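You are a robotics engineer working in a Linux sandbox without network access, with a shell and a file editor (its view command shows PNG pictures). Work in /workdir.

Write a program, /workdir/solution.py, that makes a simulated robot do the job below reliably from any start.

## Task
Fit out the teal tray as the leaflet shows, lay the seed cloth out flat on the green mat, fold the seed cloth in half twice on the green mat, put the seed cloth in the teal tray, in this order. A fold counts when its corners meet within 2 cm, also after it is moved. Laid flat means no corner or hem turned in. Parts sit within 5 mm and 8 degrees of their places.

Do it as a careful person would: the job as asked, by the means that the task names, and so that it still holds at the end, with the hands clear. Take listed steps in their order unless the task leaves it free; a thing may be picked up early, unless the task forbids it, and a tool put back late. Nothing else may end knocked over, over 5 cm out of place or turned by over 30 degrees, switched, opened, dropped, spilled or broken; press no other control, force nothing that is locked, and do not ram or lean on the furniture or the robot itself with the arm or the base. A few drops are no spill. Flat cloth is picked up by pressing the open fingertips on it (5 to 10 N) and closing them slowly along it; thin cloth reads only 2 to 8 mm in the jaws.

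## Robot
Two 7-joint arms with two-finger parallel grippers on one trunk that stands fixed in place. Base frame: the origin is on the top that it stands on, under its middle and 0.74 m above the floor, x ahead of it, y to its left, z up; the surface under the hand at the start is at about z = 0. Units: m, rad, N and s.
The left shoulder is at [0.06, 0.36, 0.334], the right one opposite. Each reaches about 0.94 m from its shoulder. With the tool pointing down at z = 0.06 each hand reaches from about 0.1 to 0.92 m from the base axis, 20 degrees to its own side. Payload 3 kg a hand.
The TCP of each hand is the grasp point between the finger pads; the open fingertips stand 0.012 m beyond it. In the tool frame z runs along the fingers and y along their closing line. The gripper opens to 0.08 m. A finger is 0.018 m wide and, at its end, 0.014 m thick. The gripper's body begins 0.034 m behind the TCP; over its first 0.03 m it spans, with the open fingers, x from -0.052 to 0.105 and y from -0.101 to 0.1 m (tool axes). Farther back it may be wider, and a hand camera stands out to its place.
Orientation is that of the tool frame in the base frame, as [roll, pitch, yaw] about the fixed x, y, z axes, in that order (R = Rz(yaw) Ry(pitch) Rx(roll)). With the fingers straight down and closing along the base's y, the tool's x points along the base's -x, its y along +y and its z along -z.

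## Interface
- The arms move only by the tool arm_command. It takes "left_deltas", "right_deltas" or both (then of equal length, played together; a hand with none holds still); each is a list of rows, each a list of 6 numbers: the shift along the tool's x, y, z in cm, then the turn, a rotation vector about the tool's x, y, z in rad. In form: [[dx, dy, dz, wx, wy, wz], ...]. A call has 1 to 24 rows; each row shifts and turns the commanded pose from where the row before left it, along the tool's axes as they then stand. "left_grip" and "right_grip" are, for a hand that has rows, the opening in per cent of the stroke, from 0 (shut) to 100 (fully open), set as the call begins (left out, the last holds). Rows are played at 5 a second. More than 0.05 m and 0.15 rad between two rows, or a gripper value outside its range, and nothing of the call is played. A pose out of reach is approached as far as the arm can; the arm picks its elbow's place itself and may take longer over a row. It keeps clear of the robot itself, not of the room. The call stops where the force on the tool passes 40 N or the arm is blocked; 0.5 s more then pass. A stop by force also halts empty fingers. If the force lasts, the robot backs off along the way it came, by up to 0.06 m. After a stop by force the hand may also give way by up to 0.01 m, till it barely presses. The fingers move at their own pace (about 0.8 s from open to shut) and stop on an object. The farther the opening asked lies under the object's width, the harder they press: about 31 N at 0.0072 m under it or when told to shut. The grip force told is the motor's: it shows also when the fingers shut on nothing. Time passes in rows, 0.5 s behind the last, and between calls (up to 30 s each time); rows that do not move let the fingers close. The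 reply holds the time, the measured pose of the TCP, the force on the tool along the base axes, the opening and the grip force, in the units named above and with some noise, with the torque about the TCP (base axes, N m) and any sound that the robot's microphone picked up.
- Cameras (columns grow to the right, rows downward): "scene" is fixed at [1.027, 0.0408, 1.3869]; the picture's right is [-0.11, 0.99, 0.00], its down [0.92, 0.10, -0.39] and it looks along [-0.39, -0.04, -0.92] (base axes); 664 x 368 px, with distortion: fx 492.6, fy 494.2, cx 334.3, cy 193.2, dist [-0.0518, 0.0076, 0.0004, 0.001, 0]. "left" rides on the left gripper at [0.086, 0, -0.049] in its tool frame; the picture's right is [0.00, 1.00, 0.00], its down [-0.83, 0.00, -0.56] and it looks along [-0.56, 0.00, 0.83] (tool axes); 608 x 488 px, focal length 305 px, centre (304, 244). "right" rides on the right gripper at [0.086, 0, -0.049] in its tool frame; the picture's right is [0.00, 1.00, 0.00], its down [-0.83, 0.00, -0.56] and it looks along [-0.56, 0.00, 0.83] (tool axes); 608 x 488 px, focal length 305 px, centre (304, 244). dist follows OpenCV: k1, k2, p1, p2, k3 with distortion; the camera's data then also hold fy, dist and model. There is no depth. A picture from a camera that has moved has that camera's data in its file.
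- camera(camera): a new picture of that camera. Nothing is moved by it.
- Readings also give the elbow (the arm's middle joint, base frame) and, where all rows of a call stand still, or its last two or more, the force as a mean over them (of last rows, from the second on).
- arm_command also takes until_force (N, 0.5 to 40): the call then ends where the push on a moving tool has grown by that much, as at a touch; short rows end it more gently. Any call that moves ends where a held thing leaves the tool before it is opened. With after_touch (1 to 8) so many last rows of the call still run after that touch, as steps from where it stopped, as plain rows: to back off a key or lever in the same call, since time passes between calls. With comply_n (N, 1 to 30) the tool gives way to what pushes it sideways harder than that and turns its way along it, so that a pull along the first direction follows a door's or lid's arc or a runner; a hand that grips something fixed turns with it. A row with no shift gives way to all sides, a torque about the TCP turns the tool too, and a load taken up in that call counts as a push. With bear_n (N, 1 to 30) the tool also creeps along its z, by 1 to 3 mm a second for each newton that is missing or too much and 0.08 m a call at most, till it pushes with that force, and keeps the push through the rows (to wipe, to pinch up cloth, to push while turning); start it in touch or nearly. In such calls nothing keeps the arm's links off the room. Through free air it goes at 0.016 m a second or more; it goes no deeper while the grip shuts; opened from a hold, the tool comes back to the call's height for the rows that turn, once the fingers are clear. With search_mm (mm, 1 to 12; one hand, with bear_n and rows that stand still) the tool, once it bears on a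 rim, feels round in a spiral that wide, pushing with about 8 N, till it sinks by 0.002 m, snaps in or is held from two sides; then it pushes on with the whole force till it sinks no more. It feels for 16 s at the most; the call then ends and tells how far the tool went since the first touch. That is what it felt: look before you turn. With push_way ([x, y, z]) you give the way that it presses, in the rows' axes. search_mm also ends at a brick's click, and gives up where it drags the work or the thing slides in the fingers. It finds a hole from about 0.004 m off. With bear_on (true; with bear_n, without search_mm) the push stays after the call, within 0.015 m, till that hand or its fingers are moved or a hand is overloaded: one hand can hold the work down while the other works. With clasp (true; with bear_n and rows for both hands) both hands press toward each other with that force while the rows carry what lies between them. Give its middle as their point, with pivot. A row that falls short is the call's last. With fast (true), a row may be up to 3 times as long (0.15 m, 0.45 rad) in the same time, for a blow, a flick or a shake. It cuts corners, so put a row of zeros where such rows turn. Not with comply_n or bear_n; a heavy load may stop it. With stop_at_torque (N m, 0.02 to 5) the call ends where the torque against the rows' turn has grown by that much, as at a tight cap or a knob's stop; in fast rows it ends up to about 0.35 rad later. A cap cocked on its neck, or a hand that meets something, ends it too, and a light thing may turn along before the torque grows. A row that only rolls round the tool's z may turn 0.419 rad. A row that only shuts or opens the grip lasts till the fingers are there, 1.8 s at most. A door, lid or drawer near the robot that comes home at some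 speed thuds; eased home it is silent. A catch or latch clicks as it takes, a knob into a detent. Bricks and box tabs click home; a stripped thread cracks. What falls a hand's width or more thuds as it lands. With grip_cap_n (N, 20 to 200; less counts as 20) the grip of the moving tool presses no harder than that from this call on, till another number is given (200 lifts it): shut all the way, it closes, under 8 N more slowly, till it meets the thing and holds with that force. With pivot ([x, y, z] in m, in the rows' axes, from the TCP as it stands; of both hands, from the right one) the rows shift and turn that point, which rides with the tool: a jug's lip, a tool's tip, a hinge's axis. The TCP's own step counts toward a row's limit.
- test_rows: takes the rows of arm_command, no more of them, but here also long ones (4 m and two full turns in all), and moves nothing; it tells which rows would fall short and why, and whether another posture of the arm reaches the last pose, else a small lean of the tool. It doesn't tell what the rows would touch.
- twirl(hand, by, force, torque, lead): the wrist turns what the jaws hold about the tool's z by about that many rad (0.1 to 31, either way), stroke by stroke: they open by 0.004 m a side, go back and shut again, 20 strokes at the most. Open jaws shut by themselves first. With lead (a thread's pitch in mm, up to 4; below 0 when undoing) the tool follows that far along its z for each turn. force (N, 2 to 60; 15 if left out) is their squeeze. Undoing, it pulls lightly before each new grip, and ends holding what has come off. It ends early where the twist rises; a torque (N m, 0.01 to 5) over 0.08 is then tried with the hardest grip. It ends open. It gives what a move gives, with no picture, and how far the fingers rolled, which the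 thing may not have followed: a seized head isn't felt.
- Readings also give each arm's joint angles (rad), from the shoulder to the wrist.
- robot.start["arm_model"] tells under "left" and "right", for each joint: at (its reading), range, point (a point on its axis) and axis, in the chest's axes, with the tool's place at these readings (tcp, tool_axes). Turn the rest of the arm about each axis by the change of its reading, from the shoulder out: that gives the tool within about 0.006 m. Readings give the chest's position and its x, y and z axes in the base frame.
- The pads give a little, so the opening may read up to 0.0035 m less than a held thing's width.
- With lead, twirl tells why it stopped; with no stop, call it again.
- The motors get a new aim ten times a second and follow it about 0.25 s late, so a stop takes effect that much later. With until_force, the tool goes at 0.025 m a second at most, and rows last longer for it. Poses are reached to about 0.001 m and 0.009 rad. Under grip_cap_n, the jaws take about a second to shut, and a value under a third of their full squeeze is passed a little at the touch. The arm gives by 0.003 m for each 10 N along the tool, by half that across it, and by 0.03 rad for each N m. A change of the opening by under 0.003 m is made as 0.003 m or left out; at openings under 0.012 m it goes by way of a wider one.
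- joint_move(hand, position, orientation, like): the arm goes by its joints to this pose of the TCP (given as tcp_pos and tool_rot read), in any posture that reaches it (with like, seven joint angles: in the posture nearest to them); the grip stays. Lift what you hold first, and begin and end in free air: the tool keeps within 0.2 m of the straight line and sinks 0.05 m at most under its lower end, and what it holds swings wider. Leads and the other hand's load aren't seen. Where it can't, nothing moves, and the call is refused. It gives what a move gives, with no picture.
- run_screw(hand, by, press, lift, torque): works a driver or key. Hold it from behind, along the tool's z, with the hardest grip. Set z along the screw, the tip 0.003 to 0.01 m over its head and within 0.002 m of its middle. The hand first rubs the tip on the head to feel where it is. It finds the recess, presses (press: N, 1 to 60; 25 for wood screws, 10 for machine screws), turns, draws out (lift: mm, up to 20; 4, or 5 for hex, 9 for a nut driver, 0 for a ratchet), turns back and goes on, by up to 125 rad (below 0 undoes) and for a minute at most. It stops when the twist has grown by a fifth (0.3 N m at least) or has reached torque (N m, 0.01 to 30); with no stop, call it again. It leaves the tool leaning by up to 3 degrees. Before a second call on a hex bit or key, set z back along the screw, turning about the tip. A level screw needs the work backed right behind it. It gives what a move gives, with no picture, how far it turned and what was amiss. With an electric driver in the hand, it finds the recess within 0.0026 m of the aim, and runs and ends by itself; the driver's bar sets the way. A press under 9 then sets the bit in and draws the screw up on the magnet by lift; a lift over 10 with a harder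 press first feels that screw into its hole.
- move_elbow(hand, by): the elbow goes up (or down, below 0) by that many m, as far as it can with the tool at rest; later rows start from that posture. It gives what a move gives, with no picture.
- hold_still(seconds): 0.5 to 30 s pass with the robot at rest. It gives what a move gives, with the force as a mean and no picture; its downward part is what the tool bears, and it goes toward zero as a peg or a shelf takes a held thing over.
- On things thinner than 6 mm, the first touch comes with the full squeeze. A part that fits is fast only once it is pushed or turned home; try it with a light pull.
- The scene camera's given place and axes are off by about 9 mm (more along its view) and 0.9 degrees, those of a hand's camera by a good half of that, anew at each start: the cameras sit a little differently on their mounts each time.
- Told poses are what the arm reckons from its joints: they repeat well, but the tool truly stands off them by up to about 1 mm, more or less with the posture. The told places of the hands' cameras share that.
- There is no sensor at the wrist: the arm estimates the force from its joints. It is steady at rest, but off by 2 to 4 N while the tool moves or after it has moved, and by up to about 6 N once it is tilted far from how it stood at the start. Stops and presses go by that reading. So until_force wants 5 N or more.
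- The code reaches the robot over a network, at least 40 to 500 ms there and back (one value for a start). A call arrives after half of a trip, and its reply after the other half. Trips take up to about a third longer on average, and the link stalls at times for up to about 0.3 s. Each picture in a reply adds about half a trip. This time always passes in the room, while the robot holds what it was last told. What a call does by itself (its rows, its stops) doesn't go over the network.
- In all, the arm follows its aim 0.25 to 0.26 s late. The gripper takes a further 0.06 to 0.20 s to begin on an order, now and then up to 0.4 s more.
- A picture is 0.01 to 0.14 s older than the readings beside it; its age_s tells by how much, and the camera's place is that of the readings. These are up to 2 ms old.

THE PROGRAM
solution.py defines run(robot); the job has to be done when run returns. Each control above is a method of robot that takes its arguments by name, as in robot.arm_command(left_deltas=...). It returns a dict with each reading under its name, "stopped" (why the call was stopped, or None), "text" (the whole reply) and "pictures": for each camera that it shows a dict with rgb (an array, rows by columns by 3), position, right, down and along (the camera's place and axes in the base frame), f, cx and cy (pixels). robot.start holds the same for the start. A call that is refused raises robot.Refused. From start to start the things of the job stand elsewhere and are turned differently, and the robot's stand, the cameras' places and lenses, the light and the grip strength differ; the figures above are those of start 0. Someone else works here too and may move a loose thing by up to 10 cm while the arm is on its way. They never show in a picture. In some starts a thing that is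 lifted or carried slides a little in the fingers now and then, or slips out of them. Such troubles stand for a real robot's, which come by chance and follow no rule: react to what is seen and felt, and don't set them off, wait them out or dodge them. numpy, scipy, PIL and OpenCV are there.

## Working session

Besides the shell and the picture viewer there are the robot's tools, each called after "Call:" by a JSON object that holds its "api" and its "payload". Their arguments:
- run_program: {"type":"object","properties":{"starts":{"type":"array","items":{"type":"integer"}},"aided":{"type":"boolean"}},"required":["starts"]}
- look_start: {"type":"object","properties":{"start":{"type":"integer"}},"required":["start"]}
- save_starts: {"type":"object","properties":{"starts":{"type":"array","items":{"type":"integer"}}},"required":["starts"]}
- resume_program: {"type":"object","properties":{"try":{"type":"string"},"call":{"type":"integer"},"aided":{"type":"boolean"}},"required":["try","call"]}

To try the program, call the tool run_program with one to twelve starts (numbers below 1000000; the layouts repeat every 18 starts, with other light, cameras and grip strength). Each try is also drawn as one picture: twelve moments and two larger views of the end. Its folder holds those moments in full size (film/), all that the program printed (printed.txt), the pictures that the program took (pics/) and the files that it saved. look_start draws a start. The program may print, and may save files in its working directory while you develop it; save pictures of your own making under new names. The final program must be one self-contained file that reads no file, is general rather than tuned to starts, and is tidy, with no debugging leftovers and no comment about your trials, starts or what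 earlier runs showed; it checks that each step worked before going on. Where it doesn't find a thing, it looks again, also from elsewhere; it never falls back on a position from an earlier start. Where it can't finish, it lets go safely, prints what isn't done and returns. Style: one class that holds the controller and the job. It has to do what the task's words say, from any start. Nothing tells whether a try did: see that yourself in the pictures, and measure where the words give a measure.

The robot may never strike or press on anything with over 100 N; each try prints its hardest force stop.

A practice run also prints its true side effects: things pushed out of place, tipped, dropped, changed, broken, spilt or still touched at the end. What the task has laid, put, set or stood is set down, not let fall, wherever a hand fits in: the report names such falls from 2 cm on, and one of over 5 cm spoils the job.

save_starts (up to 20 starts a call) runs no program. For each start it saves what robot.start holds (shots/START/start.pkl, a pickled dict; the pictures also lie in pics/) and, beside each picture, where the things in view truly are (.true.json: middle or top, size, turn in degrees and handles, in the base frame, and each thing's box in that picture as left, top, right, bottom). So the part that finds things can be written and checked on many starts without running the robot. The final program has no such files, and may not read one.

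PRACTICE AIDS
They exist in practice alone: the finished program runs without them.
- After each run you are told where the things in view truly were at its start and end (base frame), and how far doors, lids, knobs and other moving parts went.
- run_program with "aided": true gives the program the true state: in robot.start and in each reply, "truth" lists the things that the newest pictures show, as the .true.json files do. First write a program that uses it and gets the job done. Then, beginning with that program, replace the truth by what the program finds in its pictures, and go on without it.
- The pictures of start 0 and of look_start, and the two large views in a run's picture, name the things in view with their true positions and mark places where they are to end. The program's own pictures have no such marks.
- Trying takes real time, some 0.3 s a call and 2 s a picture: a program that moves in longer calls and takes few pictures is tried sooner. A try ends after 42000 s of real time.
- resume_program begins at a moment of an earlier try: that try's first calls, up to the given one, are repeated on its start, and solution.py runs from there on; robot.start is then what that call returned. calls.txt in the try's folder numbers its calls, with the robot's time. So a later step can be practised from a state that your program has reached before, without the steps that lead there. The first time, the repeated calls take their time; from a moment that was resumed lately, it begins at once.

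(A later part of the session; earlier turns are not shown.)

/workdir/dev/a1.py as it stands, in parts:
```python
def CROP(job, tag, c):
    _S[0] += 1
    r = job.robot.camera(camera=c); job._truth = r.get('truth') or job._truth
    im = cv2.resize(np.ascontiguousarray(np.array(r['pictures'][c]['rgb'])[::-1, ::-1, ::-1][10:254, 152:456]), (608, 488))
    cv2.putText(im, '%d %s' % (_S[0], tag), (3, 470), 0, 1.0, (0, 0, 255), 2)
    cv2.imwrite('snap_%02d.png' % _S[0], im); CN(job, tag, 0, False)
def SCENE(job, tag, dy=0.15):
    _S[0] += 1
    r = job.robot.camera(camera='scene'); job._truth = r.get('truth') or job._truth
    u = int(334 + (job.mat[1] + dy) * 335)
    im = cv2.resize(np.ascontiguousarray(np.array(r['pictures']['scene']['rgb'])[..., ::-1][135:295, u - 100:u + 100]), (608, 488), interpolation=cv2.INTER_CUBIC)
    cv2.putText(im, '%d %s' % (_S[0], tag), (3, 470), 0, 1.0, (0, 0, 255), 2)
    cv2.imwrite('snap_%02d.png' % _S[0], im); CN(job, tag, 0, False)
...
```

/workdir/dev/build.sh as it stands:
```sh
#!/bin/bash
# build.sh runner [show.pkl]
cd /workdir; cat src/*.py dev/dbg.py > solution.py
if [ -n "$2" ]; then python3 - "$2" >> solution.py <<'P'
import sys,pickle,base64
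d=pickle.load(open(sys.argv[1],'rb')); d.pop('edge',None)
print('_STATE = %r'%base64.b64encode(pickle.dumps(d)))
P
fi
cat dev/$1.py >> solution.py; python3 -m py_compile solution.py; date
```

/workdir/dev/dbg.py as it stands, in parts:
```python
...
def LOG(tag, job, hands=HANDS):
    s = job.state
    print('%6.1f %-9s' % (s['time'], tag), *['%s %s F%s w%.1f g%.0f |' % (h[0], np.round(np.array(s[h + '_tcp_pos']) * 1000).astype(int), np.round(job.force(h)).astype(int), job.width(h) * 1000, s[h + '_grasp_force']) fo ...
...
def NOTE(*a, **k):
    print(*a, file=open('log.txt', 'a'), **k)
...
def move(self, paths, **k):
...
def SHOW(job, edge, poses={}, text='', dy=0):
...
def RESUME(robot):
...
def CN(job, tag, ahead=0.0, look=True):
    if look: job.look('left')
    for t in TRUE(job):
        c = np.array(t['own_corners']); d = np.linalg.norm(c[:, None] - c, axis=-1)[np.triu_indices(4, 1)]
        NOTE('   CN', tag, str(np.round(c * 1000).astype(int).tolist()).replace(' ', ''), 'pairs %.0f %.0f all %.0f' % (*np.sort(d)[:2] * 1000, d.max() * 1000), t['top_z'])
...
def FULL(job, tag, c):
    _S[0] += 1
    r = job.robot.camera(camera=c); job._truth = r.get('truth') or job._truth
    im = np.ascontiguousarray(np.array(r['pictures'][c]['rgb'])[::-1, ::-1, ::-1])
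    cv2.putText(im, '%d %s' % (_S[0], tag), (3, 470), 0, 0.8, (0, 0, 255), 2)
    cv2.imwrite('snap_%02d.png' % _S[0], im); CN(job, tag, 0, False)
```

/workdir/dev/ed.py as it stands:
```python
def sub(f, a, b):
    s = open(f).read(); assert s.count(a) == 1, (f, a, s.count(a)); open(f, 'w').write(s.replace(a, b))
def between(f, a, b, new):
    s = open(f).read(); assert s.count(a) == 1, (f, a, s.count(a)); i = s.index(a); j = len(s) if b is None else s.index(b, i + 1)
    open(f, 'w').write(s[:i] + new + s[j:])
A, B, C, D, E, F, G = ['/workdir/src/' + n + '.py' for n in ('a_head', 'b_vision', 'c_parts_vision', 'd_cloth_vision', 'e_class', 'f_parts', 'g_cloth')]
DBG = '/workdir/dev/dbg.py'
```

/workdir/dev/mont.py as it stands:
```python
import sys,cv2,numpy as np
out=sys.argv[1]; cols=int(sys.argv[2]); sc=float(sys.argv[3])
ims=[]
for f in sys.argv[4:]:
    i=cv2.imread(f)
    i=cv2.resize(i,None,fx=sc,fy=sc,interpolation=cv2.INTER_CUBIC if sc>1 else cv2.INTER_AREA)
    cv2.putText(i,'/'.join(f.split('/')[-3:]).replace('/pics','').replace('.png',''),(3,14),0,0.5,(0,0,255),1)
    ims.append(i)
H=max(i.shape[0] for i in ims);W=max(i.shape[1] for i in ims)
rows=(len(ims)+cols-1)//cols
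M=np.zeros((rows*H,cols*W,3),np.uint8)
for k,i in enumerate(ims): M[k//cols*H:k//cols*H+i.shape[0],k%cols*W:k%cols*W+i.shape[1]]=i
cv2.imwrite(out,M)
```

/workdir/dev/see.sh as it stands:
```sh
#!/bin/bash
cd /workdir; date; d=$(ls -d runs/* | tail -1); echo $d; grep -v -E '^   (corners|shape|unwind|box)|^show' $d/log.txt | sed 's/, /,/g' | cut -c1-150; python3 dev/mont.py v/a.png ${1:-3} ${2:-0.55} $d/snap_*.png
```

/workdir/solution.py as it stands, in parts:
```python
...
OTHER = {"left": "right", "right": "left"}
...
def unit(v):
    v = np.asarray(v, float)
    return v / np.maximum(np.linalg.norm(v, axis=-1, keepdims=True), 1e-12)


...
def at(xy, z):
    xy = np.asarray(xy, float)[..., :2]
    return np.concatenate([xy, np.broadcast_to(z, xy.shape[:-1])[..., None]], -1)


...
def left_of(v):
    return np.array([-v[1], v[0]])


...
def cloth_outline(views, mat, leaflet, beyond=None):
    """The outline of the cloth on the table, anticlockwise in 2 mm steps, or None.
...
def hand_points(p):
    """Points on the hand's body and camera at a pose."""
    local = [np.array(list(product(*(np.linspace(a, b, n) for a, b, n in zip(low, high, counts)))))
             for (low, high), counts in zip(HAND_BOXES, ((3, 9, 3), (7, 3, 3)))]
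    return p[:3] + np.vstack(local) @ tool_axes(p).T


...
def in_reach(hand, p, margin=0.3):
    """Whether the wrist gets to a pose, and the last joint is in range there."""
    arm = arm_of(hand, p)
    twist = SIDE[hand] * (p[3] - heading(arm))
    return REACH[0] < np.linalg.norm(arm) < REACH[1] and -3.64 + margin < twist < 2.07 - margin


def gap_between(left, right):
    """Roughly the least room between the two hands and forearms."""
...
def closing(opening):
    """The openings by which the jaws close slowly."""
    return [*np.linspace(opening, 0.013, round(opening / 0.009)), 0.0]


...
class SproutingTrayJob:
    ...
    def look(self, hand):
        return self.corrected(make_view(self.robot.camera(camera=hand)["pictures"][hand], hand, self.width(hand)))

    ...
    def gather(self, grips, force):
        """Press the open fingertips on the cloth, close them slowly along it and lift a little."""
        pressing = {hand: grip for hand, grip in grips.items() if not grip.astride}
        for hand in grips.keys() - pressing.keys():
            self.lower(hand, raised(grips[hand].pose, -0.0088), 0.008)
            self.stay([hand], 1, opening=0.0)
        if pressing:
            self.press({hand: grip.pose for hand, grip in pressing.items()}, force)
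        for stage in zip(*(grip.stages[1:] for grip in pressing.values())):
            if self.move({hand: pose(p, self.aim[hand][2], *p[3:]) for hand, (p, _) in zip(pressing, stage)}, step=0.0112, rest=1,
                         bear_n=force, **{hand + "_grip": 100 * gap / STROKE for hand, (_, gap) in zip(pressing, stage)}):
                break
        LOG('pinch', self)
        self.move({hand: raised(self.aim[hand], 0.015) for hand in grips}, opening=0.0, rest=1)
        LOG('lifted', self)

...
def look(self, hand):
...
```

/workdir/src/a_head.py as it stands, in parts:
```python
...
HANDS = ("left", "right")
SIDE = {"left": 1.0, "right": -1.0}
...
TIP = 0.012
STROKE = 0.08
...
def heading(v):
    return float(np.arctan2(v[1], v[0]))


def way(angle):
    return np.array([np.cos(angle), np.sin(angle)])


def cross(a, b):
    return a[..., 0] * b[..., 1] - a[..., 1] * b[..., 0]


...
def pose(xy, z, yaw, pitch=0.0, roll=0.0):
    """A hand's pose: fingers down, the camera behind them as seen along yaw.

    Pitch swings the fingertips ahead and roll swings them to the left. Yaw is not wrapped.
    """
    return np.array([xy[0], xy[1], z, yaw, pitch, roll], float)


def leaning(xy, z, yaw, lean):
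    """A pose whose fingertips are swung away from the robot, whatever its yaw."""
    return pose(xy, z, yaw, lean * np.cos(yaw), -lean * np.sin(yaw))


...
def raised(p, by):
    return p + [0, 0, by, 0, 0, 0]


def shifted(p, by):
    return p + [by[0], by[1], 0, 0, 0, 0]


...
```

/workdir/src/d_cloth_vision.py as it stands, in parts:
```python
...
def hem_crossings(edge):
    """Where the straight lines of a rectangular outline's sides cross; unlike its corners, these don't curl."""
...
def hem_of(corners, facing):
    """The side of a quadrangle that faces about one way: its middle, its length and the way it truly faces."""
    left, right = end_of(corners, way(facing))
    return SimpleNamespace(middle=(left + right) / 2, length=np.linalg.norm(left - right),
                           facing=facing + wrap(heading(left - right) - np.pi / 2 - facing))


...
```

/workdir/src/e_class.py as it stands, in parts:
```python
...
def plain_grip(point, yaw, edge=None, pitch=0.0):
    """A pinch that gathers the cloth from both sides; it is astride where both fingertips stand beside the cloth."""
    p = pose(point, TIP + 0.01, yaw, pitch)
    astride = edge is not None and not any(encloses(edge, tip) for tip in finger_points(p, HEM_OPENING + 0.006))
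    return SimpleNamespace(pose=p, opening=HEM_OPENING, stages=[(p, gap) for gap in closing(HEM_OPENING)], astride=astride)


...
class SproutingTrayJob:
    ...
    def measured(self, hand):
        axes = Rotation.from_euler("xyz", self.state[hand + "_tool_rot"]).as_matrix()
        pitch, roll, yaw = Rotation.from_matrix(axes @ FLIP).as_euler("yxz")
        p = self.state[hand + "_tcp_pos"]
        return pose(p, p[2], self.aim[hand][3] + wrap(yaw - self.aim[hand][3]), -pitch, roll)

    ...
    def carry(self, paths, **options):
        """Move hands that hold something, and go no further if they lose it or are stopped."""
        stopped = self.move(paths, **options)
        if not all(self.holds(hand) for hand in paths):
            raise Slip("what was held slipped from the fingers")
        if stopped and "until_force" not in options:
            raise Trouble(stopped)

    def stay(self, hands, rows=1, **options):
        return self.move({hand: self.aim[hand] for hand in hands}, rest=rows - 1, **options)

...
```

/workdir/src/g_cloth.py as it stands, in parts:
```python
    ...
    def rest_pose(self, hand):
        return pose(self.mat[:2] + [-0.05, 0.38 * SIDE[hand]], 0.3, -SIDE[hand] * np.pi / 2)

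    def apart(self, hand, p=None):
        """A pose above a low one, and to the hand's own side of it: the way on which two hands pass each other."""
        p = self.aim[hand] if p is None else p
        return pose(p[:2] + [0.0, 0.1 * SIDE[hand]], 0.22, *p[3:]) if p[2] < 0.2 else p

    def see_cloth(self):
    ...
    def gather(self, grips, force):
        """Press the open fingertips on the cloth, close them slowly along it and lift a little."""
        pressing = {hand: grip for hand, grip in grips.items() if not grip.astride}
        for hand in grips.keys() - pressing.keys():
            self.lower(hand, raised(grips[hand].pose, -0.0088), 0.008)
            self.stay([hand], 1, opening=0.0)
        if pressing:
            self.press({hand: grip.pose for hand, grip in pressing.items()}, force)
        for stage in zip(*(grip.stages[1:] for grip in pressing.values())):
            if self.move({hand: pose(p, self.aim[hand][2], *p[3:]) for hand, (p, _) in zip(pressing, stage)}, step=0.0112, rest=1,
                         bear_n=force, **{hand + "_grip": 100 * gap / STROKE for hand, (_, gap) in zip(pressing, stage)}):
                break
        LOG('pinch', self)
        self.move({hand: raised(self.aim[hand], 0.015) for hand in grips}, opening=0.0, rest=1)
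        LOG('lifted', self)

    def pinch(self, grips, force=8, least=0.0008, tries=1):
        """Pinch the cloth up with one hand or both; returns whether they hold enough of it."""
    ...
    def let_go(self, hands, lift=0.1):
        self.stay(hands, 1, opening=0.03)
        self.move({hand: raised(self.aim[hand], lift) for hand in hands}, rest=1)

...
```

View /workdir/v/a.png

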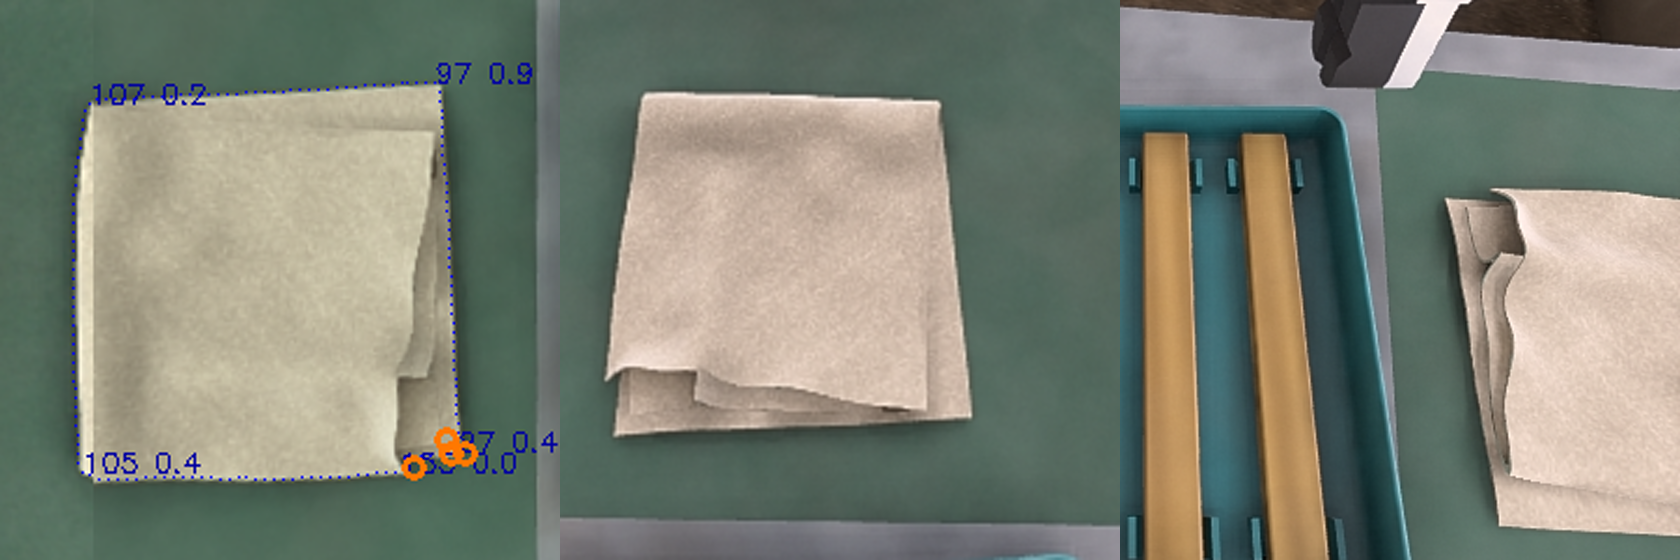

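```bash
cd /workdir && cat > dev/fold2.py <<'E'

def fold_again(job, edge, BACK=0.010, IN=0.008, PP=0.25, snaps=True):
    shot = (lambda tag: FULL(job, tag, 'right')) if snaps else (lambda tag: CN(job, tag))
    crop = (lambda tag: CROP(job, tag, 'right')) if snaps else (lambda tag: CN(job, tag))
    def ends(edge):
        c = hem_crossings(edge)
        sp, op = hem_of(c, np.pi), hem_of(c, 0.0); t = heading(op.middle - sp.middle); u = way(t)
        reach = (edge[np.abs(cross(u, edge - sp.middle)) < 0.035] - sp.middle) @ u
        return sp.middle + np.median(reach[reach < 0.07]) * u, sp.middle + np.median(reach[reach > 0.07]) * u, t, u
    S, O, t, u = ends(edge)
    if BACK:
        p = pose(S + 0.06 * u, TIP + 0.01, t)
        job.move({'left': [job.apart('left', p), raised(p, 0.03)], 'right': [job.rest_pose('right')] * 2}, opening=STROKE)
        job.press({'left': p}, 5)
        job.move({'left': shifted(job.aim['left'], -BACK * u)}, step=0.004, rest=1, bear_n=5); CN(job, 'dragged')
        job.move({'left': raised(job.aim['left'], 0.04)}); 
        edge = job.see_cloth(); CN(job, 'left', 0, False)
        S, O, t, u = ends(edge)
    R, F = S + 0.012 * u, O - IN * u
    NOTE('   ends', np.round(S * 1000), np.round(O * 1000))
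    m = job.mat[:2]; P = 0.2
    grips = {'left': plain_grip(R, t, None, PP), 'right': plain_grip(F, t + np.pi, None, PP)}
    _press = job.press
    def press(*a): _press(*a); crop('pressed')
    job.press = press
    ok = job.pinch(grips, tries=1); job.press = _press
    if not ok: return False
    crop('pinched2')
    span = np.linalg.norm((job.measured('left') - job.measured('right'))[:3])
    def line(mid, z, turn, lean=0.0, P=P):
        out = {}
        for h in HANDS:
            p = leaning(mid - SIDE[h] * span / 2 * way(turn), z, turn + np.pi * (h == 'right'), lean); p[4] += P; out[h] = p
        return out
    def through(*stops):
        L = [line(*s) for s in stops]; return {h: [l[h] for l in L] for h in HANDS}
    M = R + span / 2 * u; Q = -np.pi / 2
    job.carry(through((M, 0.06, t, 0, PP), (M, 0.19, t, 0, PP)), step=0.015, rest=1)
    job.carry(through(*[(M + k * (m + [0.12, 0] - M), 0.19, t + k * (Q - t), 0, PP) for k in np.linspace(0, 1, 9)[1:]]), step=0.02)
    shot('turned')
    job.carry(through((m + [0.25, 0], 0.19, Q, 0.3), (m + [0.25, 0], 0.11, Q, 0.3)), step=0.02, rest=2)
    job.carry(through((m + [0.2, 0], 0.075, Q, 0.3), (m + [0.02, 0], 0.035, Q), (m + [-0.035, 0], 0.024, Q)), step=0.015); LOG('laid', job)
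    job.let_go(HANDS)
    return True
E
cat > dev/a1_run.py <<'E'

def run(robot):
    job = RESUME(robot)
    try:
        fold_again(job, job.see_cloth())
        edge = job.see_cloth(); SHOW(job, edge); SCENE(job, 'FOLDED')
        job.move({'left': job.rest_pose('left'), 'right': pose(job.mat[:2] + [0.03, -0.09], 0.07, np.pi / 2, 0.3)}); FULL(job, 'free', 'right')
    except Trouble as e:
        NOTE('TROUBLE', e)
E
cat dev/stow.py dev/fold2.py dev/a1_run.py > dev/a1.py; dev/build.sh a1 runs/055_start9/show_09.pkl
```

```text
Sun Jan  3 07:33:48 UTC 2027
```

Call:
{"api": "resume_program", "payload": {"try": "055_start9", "call": 395, "aided": true}}

```text
start 9: the program ran to its end; ended at 725 s after 39 calls; force stops 0; side effects: none; picture: runs/063_start9/film.png
truly, at the start (base frame, m): teal tray middle [0.514, 0.329, 0.016], turned 95.0 degrees; bamboo lath middle [0.581, -0.47, 0.011], turned -138.0 degrees; bamboo lath middle [0.539, -0.342, 0.022], turned 90.0 degrees; bamboo lath middle [0.539, -0.288, 0.022], turned 90.0 degrees; bamboo lath middle [0.509, -0.213, 0.016], turned 76.0 degrees; white seed label middle [0.37, -0.286, 0.049], turned 90.0 degrees; seed cloth middle [0.452, -0.017, 0.021], its own corners [[0.558, -0.043, 0.018], [0.473, -0.025, 0.001], [0.359, -0.014, 0.001], [0.484, -0.042, 0.034]], 17% lying open; green mat top [0.51, 0.005, 0.0], turned 90.0 degrees; teal tray top [0.521, 0.33, 0.016], turned 95.0 degrees; parts board middle [0.509, -0.315, 0.014], turned 90.0 degrees; leaflet middle [0.163, -0.013, 0.133], turned 91.0 degrees
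truly, at the end (base frame, m): teal tray middle [0.514, 0.329, 0.016], turned 95.0 degrees; bamboo lath middle [0.528, 0.253, 0.01], turned -85.0 degrees; bamboo lath middle [0.524, 0.304, 0.01], turned 95.0 degrees; bamboo lath middle [0.518, 0.356, 0.01], turned 95.0 degrees; bamboo lath middle [0.511, 0.407, 0.01], turned 96.0 degrees; white seed label middle [0.399, 0.318, 0.053], turned 94.0 degrees; seed cloth middle [0.549, 0.02, 0.007], its own corners [[0.66, 0.004, 0.001], [0.662, 0.019, 0.007], [0.615, -0.076, 0.007], [0.603, -0.073, 0.001]], 31% lying open; green mat top [0.51, 0.005, 0.0], turned 90.0 degrees; teal tray top [0.521, 0.33, 0.016], turned 95.0 degrees; parts board middle [0.509, -0.315, 0.014], turned 90.0 degrees; leaflet middle [0.163, -0.013, 0.133], turned 91.0 degrees
```

```bash
cd /workdir && dev/see.sh 5 0.6
```

```text
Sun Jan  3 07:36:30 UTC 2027
runs/063_start9
 674.2 pressed   l [520   3  16] F[ 0 -1  1] w80.0 g0 | r [ 460 -376  301] F[ 1  0 -1] w80.0 g0 |  rt10
   CN dragged [[609,-152,7],[611,160,1],[610,164,9],[612,-145,5]] pairs 8 9 all 316 0.011
   CN left [[609,-152,7],[611,160,1],[611,164,9],[611,-145,5]] pairs 8 9 all 316 0.011
   ends [453.   4.] [611.   5.]
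 689.2 pressed   l [468   3  16] F[-1  1  5] w44.1 g0 | r [601   4  16] F[ 0 -1  6] w44.1 g0 |  rt29
   CN pressed [[609,-153,7],[610,160,1],[610,165,8],[612,-145,5]] pairs 9 9 all 318 0.011
 697.1 pinch     l [465   4  16] F[ 1  2 10] w5.5 g8 | r [603   4  16] F[-2  2 11] w3.5 g9 |  rt58
 698.1 lifted    l [463   5  27] F[2 0 1] w5.5 g8 | r [602   3  25] F[ 1  1 -1] w2.9 g6 |  rt61
   CN pinched2 [[606,-139,7],[610,143,1],[610,146,8],[609,-132,5]] pairs 8 8 all 285 0.029
   CN turned [[583,6,1],[609,23,1],[641,-72,34],[628,-60,38]] pairs 18 31 all 106 0.193
 714.2 laid      l [475  73  25] F[-1 -1  1] w5.2 g7 | r [475 -64  24] F[1 1 1] w2.9 g6 |  rt120
   CN FOLDED [[660,4,1],[662,19,7],[615,-76,7],[603,-73,1]] pairs 14 16 all 109 0.028
   CN free [[660,4,1],[662,19,7],[615,-76,7],[603,-73,1]] pairs 14 16 all 109 0.028
```

View /workdir/v/a.png

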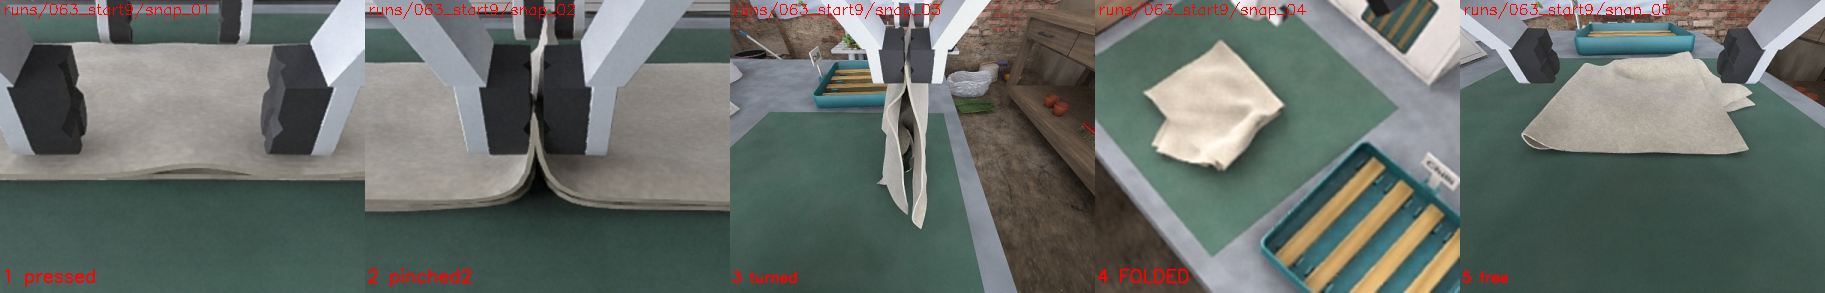

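```bash
cd /workdir && grep -n grip_cap src/*.py; cat runs/055_*/log.txt | grep " lifted " | grep -o -E "w[0-9]\.[0-9] g[0-9]+" | awk '{g=substr($2,2); print int(g/10)*10}' | sort -n | uniq -c | tr '\n' ' '; python3 - <<'E'
import sys; sys.path.insert(0,'dev')
from ed import *
sub(G,"""        LOG('pinch', self)
""","""        LOG('pinch', self)
        self.stay(grips, 5, opening=0.0, grip_cap_n=40); LOG('cap', self); NOTE(self.state['text'][-300:])
        self.stay(grips, 1, opening=0.0035, grip_cap_n=200); LOG('ease', self)
        self.stay(grips, 1, opening=0.0); LOG('again', self)
""")
sub('dev/fold2.py',"BACK=0.010, IN=0.008","BACK=0.0, IN=0.008")
E
cat dev/stow.py dev/fold2.py dev/a1_run.py > dev/a1.py; dev/build.sh a1 runs/055_start9/show_09.pkl
```

```text
     49 0      12 10      46 20      14 30      15 40 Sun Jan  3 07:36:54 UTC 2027
```

Call:
{"api": "resume_program", "payload": {"try": "055_start9", "call": 395, "aided": true}}

```text
start 9: the program ran to its end; ended at 721 s after 33 calls; force stops 0; side effects: none; picture: runs/064_start9/film.png
truly, at the start (base frame, m): teal tray middle [0.514, 0.329, 0.016], turned 95.0 degrees; bamboo lath middle [0.581, -0.47, 0.011], turned -138.0 degrees; bamboo lath middle [0.539, -0.342, 0.022], turned 90.0 degrees; bamboo lath middle [0.539, -0.288, 0.022], turned 90.0 degrees; bamboo lath middle [0.509, -0.213, 0.016], turned 76.0 degrees; white seed label middle [0.37, -0.286, 0.049], turned 90.0 degrees; seed cloth middle [0.452, -0.017, 0.021], its own corners [[0.558, -0.043, 0.018], [0.473, -0.025, 0.001], [0.359, -0.014, 0.001], [0.484, -0.042, 0.034]], 17% lying open; green mat top [0.51, 0.005, 0.0], turned 90.0 degrees; teal tray top [0.521, 0.33, 0.016], turned 95.0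 degrees; parts board middle [0.509, -0.315, 0.014], turned 90.0 degrees; leaflet middle [0.163, -0.013, 0.133], turned 91.0 degrees
truly, at the end (base frame, m): teal tray middle [0.514, 0.329, 0.016], turned 95.0 degrees; bamboo lath middle [0.528, 0.253, 0.01], turned -85.0 degrees; bamboo lath middle [0.524, 0.304, 0.01], turned 95.0 degrees; bamboo lath middle [0.518, 0.356, 0.01], turned 95.0 degrees; bamboo lath middle [0.511, 0.407, 0.01], turned 96.0 degrees; white seed label middle [0.399, 0.318, 0.053], turned 94.0 degrees; seed cloth middle [0.549, 0.018, 0.006], its own corners [[0.66, 0.002, 0.001], [0.659, 0.008, 0.007], [0.62, -0.073, 0.004], [0.596, -0.078, 0.001]], 30% lying open; green mat top [0.51, 0.005, 0.0], turned 90.0 degrees; teal tray top [0.521, 0.33, 0.016], turned 95.0 degrees; parts board middle [0.509, -0.315, 0.014], turned 90.0 degrees; leaflet middle [0.163, -0.013, 0.133], turned 91.0 degrees
```

```bash
cd /workdir && dev/see.sh 5 0.6
```

```text
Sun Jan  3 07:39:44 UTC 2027
runs/064_start9
   ends [460.   4.] [619.   3.]
 675.1 pressed   l [475   4  16] F[0 0 3] w44.1 g0 | r [610   3  16] F[ 0 -1  5] w44.1 g0 |  rt13
   CN pressed [[614,-155,6],[615,162,1],[616,166,9],[617,-148,5]] pairs 8 9 all 321 0.011
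 682.8 pinch     l [472   4  16] F[1 1 8] w4.9 g10 | r [612   3  17] F[ 0  0 13] w2.6 g41 |  rt37
 684.3 cap       l [472   4  16] F[1 1 7] w4.9 g10 | r [612   3  17] F[ 0  0 13] w2.6 g41 |  rt43
0.072,0.953,-2.637]
right_elbow: [0.322,-0.2162,0.4661]
left joints allow a turn about the tool's z of: [5.411,-2.094]
right joints allow a turn about the tool's z of: [5.061,-1.396]
chest position: [-0.0001,0.0001,0.334]
chest axes: [[1.0,0.0,0.0003],[0.0,1.0,0.0],[-0.0003,0.0,1.0]]
 686.6 ease      l [472   4  16] F[0 0 1] w4.9 g10 | r [611   3  19] F[0 0 1] w3.5 g3 |  rt50
 692.2 again     l [472   4  16] F[0 0 1] w4.9 g10 | r [611   3  19] F[0 0 1] w2.6 g41 |  rt66
 693.3 lifted    l [470   5  28] F[1 0 0] w4.9 g10 | r [610   2  26] F[0 0 0] w2.6 g41 |  rt69
   CN pinched2 [[621,-132,7],[616,147,1],[621,144,8],[626,-107,2]] pairs 9 26 all 279 0.029
   CN turned [[611,-17,1],[619,-4,1],[640,-74,34],[629,-71,54]] pairs 15 23 all 86 0.19
 708.9 laid      l [476  74  24] F[0 0 2] w4.9 g9 | r [475 -65  24] F[ 4  1 -1] w2.3 g41 |  rt126
   CN FOLDED [[660,2,1],[659,8,7],[620,-73,4],[596,-78,1]] pairs 9 25 all 107 0.027
   CN free [[660,2,1],[659,8,7],[620,-73,4],[596,-78,1]] pairs 9 25 all 107 0.027
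```

View /workdir/v/a.png

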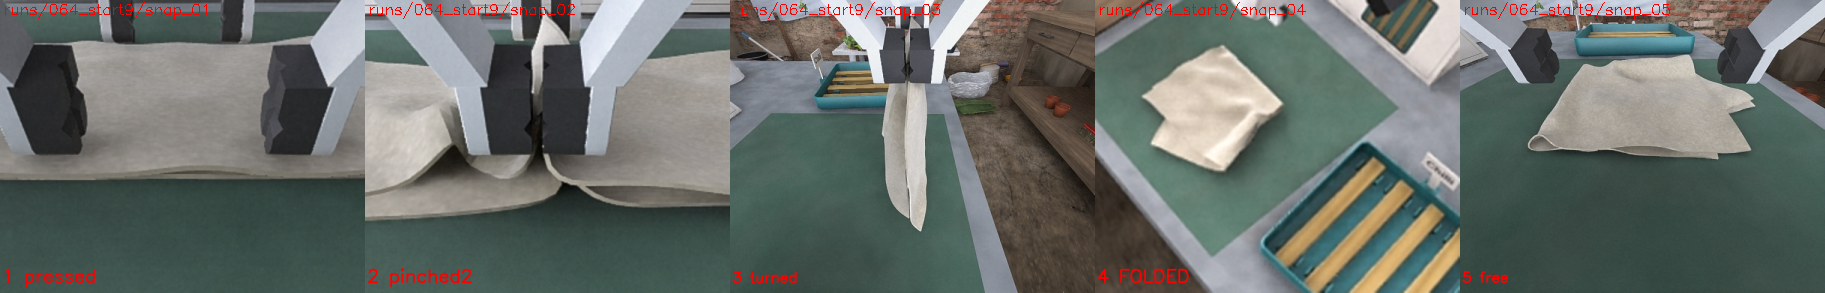

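```bash
cd /workdir && python3 - <<'E'
import sys; sys.path.insert(0,'dev')
from ed import *
between(G,"        self.stay(grips, 5, opening=0.0, grip_cap_n=40)","        self.move({hand: raised(self.aim[hand], 0.015) for hand in grips}","")
sub(E,"return [*np.linspace(opening, 0.013, round(opening / 0.009)), 0.0]","return [*np.linspace(opening, 0.0055, round(opening / 0.009) + 1), 0.0]")
E
cat > dev/fold2.py <<'E'

def fold_again(job, edge, rear='left', H=0.09, DEEP=0.008, snaps=True):
    front = OTHER[rear]; side = SIDE[rear]
    shot = (lambda tag: FULL(job, tag, front)) if snaps else (lambda tag: CN(job, tag))
    crop = (lambda tag: CROP(job, tag, front)) if snaps else (lambda tag: CN(job, tag))
    c = hem_crossings(edge)
    sp, op = hem_of(c, np.pi), hem_of(c, 0.0); t = heading(op.middle - sp.middle); u = way(t)
    R, F = sp.middle + 0.011 * u, op.middle - 0.02 * u
    length = np.linalg.norm(op.middle - R); m = job.mat[:2]; P = 0.15; tf = t + side * np.pi
    if not job.pinch({rear: plain_grip(R, t, None, P)}, tries=3): return False
    hover = pose(F, H + 0.03, tf, 0.2)
    job.carry({rear: pose(R, H, t, 0.3)}, step=0.015, rest=1)
    job.move({front: [pose(F - side * 0.15 * left_of(u), 0.2, tf, 0.2), hover]}, opening=STROKE, rest=1)
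    v = job.look(front); CN(job, 'mid', 0, False)
    e = cloth_outline([v], job.mat, job.leaflet)
    near = e[(np.abs(cross(u, e - R)) < 0.03) & (cross(np.roll(e, -2, 0) - np.roll(e, 2, 0), u) < 0)]
    foot = at(near[np.argmin(near @ u)], 0.002)
    ray = np.linspace(foot, v.place, 300); A = job.measured(rear)[:3] + [0, 0, 0.008]
    crest = ray[np.argmin(np.abs(np.linalg.norm(ray - A, axis=1) - length))]
    NOTE('   crest', np.round(crest * 1000), 'aside %.0f' % (1000 * cross(u, crest[:2] - R)))
    d = unit(crest - A); T = crest - 0.018 * d - [0, 0, DEEP]
    job.move({front: pose(T, T[2], tf, 0.4)}, step=0.015, rest=1)
    crop('astride')
    for o in closing(0.045): job.stay([front], 1, opening=o)
    LOG('shut', job); crop('shut')
    span = np.linalg.norm((job.measured('left') - job.measured('right'))[:3])
    def line(mid, z, turn, lean=0.0, P=P):
        out = {}
        for h in HANDS:
            p = leaning(mid + SIDE[h] * span / 2 * way(turn + np.pi / 2), z, turn - SIDE[h] * np.pi / 2, lean); p[4] += P; out[h] = p
        return out
    def through(*stops):
        L = [line(*s) for s in stops]; return {h: [l[h] for l in L] for h in HANDS}
    M = R + span / 2 * u; t0 = t + side * np.pi / 2
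    job.carry(through((M, 0.12, t0, 0, 0.28), (M, 0.19, t0, 0, 0.28)), step=0.015, rest=1)
    job.carry(through(*[(M + k * (m + [0.12, 0] - M), 0.19, (1 - k) * t0, 0, 0.28 - 0.13 * k * k) for k in np.linspace(0, 1, 9)[1:]]), step=0.02, rest=3)
    shot('turned')
    job.carry(through((m + [0.25, 0], 0.19, 0, 0.3), (m + [0.25, 0], 0.11, 0, 0.3)), step=0.02, rest=2)
    job.carry(through((m + [0.2, 0], 0.075, 0, 0.4), (m + [0.02, 0], 0.035, 0, 0.45), (m + [-0.035, 0], 0.026, 0, 0.45)), step=0.015); LOG('laid', job); shot('laid')
    job.let_go(HANDS)
    return True
E
cat > dev/a1_run.py <<'E'

def run(robot):
    job = RESUME(robot)
    try:
        fold_again(job, job.see_cloth(), 'right')
        edge = job.see_cloth(); SHOW(job, edge); SCENE(job, 'FOLDED')
        job.move({'right': job.rest_pose('right'), 'left': pose(job.mat[:2] + [0.03, 0.09], 0.07, -np.pi / 2, 0.3)}); FULL(job, 'free', 'left')
    except Trouble as e:
        NOTE('TROUBLE', e)
E
cat dev/stow.py dev/fold2.py dev/a1_run.py > dev/a1.py; dev/build.sh a1 runs/055_start9/show_09.pkl; python3 - <<'E'
import solution as s, numpy as np
for P in (0.2,0.28,0.35):
  for y in (-0.095,0.005,0.055):
    r=s.pose((0.468,y),0.02,0,P); l=s.pose((0.595,y),0.02,-np.pi,P)
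    print(P,y,round(s.gap_between(l,r),3), s.in_reach('left',l), s.in_reach('right',r))
print(s.hand_points(s.leaning((0.5,0),0.026,-np.pi/2,0.45)+[0,0,0,0,.15,0])[:,2].min())
E
```

```text
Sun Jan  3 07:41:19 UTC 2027
0.2 -0.095 0.029 True True
0.2 0.005 0.021 True True
0.2 0.055 0.011 True True
0.28 -0.095 0.041 True True
0.28 0.005 0.041 True True
0.28 0.055 0.032 True True
0.35 -0.095 0.048 True True
0.35 0.005 0.048 True True
0.35 0.055 0.048 True True
0.007764828288892748
```

```bash
cd /workdir && ls && ls dev src && wc -l src/*.py && cat dev/fold2.py && cat dev/a1_run.py
```

```text
__pycache__
dev
pics
runs
shots
solution.py
src
start0
v
dev:
a1.py
a1_run.py
a2.py
base.py
build.sh
cal006.pkl
dbg.py
ed.py
fold2.py
last.sh
mont.py
old
r_all.py
r_cloth.py
r_flat.py
r_parts.py
r_pinch.py
see.sh
stow.py
sum.sh
t_cal.py
t_cl.py
t_edge.py
t_f1.py
t_f2.py
t_f3.py
t_find.py
t_force.py
t_gap.py
t_hand.py
t_label.py
t_off.py
t_pair.py
t_parts.py
t_pass.py
t_pk.py
t_pk2.py
t_pk3.py
t_shear.py
t_shear2.py
t_size.py
tools.py

src:
a_head.py
b_vision.py
c_parts_vision.py
d_cloth_vision.py
e_class.py
f_parts.py
g_cloth.py
h_job.py
  172 src/a_head.py
  167 src/b_vision.py
  160 src/c_parts_vision.py
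  225 src/d_cloth_vision.py
  230 src/e_class.py
  333 src/f_parts.py
  417 src/g_cloth.py
   49 src/h_job.py
 1753 total

def fold_again(job, edge, rear='left', H=0.09, DEEP=0.008, snaps=True):
    front = OTHER[rear]; side = SIDE[rear]
    shot = (lambda tag: FULL(job, tag, front)) if snaps else (lambda tag: CN(job, tag))
    crop = (lambda tag: CROP(job, tag, front)) if snaps else (lambda tag: CN(job, tag))
    c = hem_crossings(edge)
    sp, op = hem_of(c, np.pi), hem_of(c, 0.0); t = heading(op.middle - sp.middle); u = way(t)
    R, F = sp.middle + 0.011 * u, op.middle - 0.02 * u
    length = np.linalg.norm(op.middle - R); m = job.mat[:2]; P = 0.15; tf = t + side * np.pi
    if not job.pinch({rear: plain_grip(R, t, None, P)}, tries=3): return False
    hover = pose(F, H + 0.03, tf, 0.2)
    job.carry({rear: pose(R, H, t, 0.3)}, step=0.015, rest=1)
    job.move({front: [pose(F - side * 0.15 * left_of(u), 0.2, tf, 0.2), hover]}, opening=STROKE, rest=1)
    v = job.look(front); CN(job, 'mid', 0, False)
    e = cloth_outline([v], job.mat, job.leaflet)
    near = e[(np.abs(cross(u, e - R)) < 0.03) & (cross(np.roll(e, -2, 0) - np.roll(e, 2, 0), u) < 0)]
    foot = at(near[np.argmin(near @ u)], 0.002)
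    ray = np.linspace(foot, v.place, 300); A = job.measured(rear)[:3] + [0, 0, 0.008]
    crest = ray[np.argmin(np.abs(np.linalg.norm(ray - A, axis=1) - length))]
    NOTE('   crest', np.round(crest * 1000), 'aside %.0f' % (1000 * cross(u, crest[:2] - R)))
    d = unit(crest - A); T = crest - 0.018 * d - [0, 0, DEEP]
    job.move({front: pose(T, T[2], tf, 0.4)}, step=0.015, rest=1)
    crop('astride')
    for o in closing(0.045): job.stay([front], 1, opening=o)
    LOG('shut', job); crop('shut')
    span = np.linalg.norm((job.measured('left') - job.measured('right'))[:3])
    def line(mid, z, turn, lean=0.0, P=P):
        out = {}
        for h in HANDS:
            p = leaning(mid + SIDE[h] * span / 2 * way(turn + np.pi / 2), z, turn - SIDE[h] * np.pi / 2, lean); p[4] += P; out[h] = p
        return out
    def through(*stops):
        L = [line(*s) for s in stops]; return {h: [l[h] for l in L] for h in HANDS}
    M = R + span / 2 * u; t0 = t + side * np.pi / 2
    job.carry(through((M, 0.12, t0, 0, 0.28), (M, 0.19, t0, 0, 0.28)), step=0.015, rest=1)
    job.carry(through(*[(M + k * (m + [0.12, 0] - M), 0.19, (1 - k) * t0, 0, 0.28 - 0.13 * k * k) for k in np.linspace(0, 1, 9)[1:]]), step=0.02, rest=3)
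    shot('turned')
    job.carry(through((m + [0.25, 0], 0.19, 0, 0.3), (m + [0.25, 0], 0.11, 0, 0.3)), step=0.02, rest=2)
    job.carry(through((m + [0.2, 0], 0.075, 0, 0.4), (m + [0.02, 0], 0.035, 0, 0.45), (m + [-0.035, 0], 0.026, 0, 0.45)), step=0.015); LOG('laid', job); shot('laid')
    job.let_go(HANDS)
    return True

def run(robot):
    job = RESUME(robot)
    try:
        fold_again(job, job.see_cloth(), 'right')
        edge = job.see_cloth(); SHOW(job, edge); SCENE(job, 'FOLDED')
        job.move({'right': job.rest_pose('right'), 'left': pose(job.mat[:2] + [0.03, 0.09], 0.07, -np.pi / 2, 0.3)}); FULL(job, 'free', 'left')
    except Trouble as e:
        NOTE('TROUBLE', e)
```

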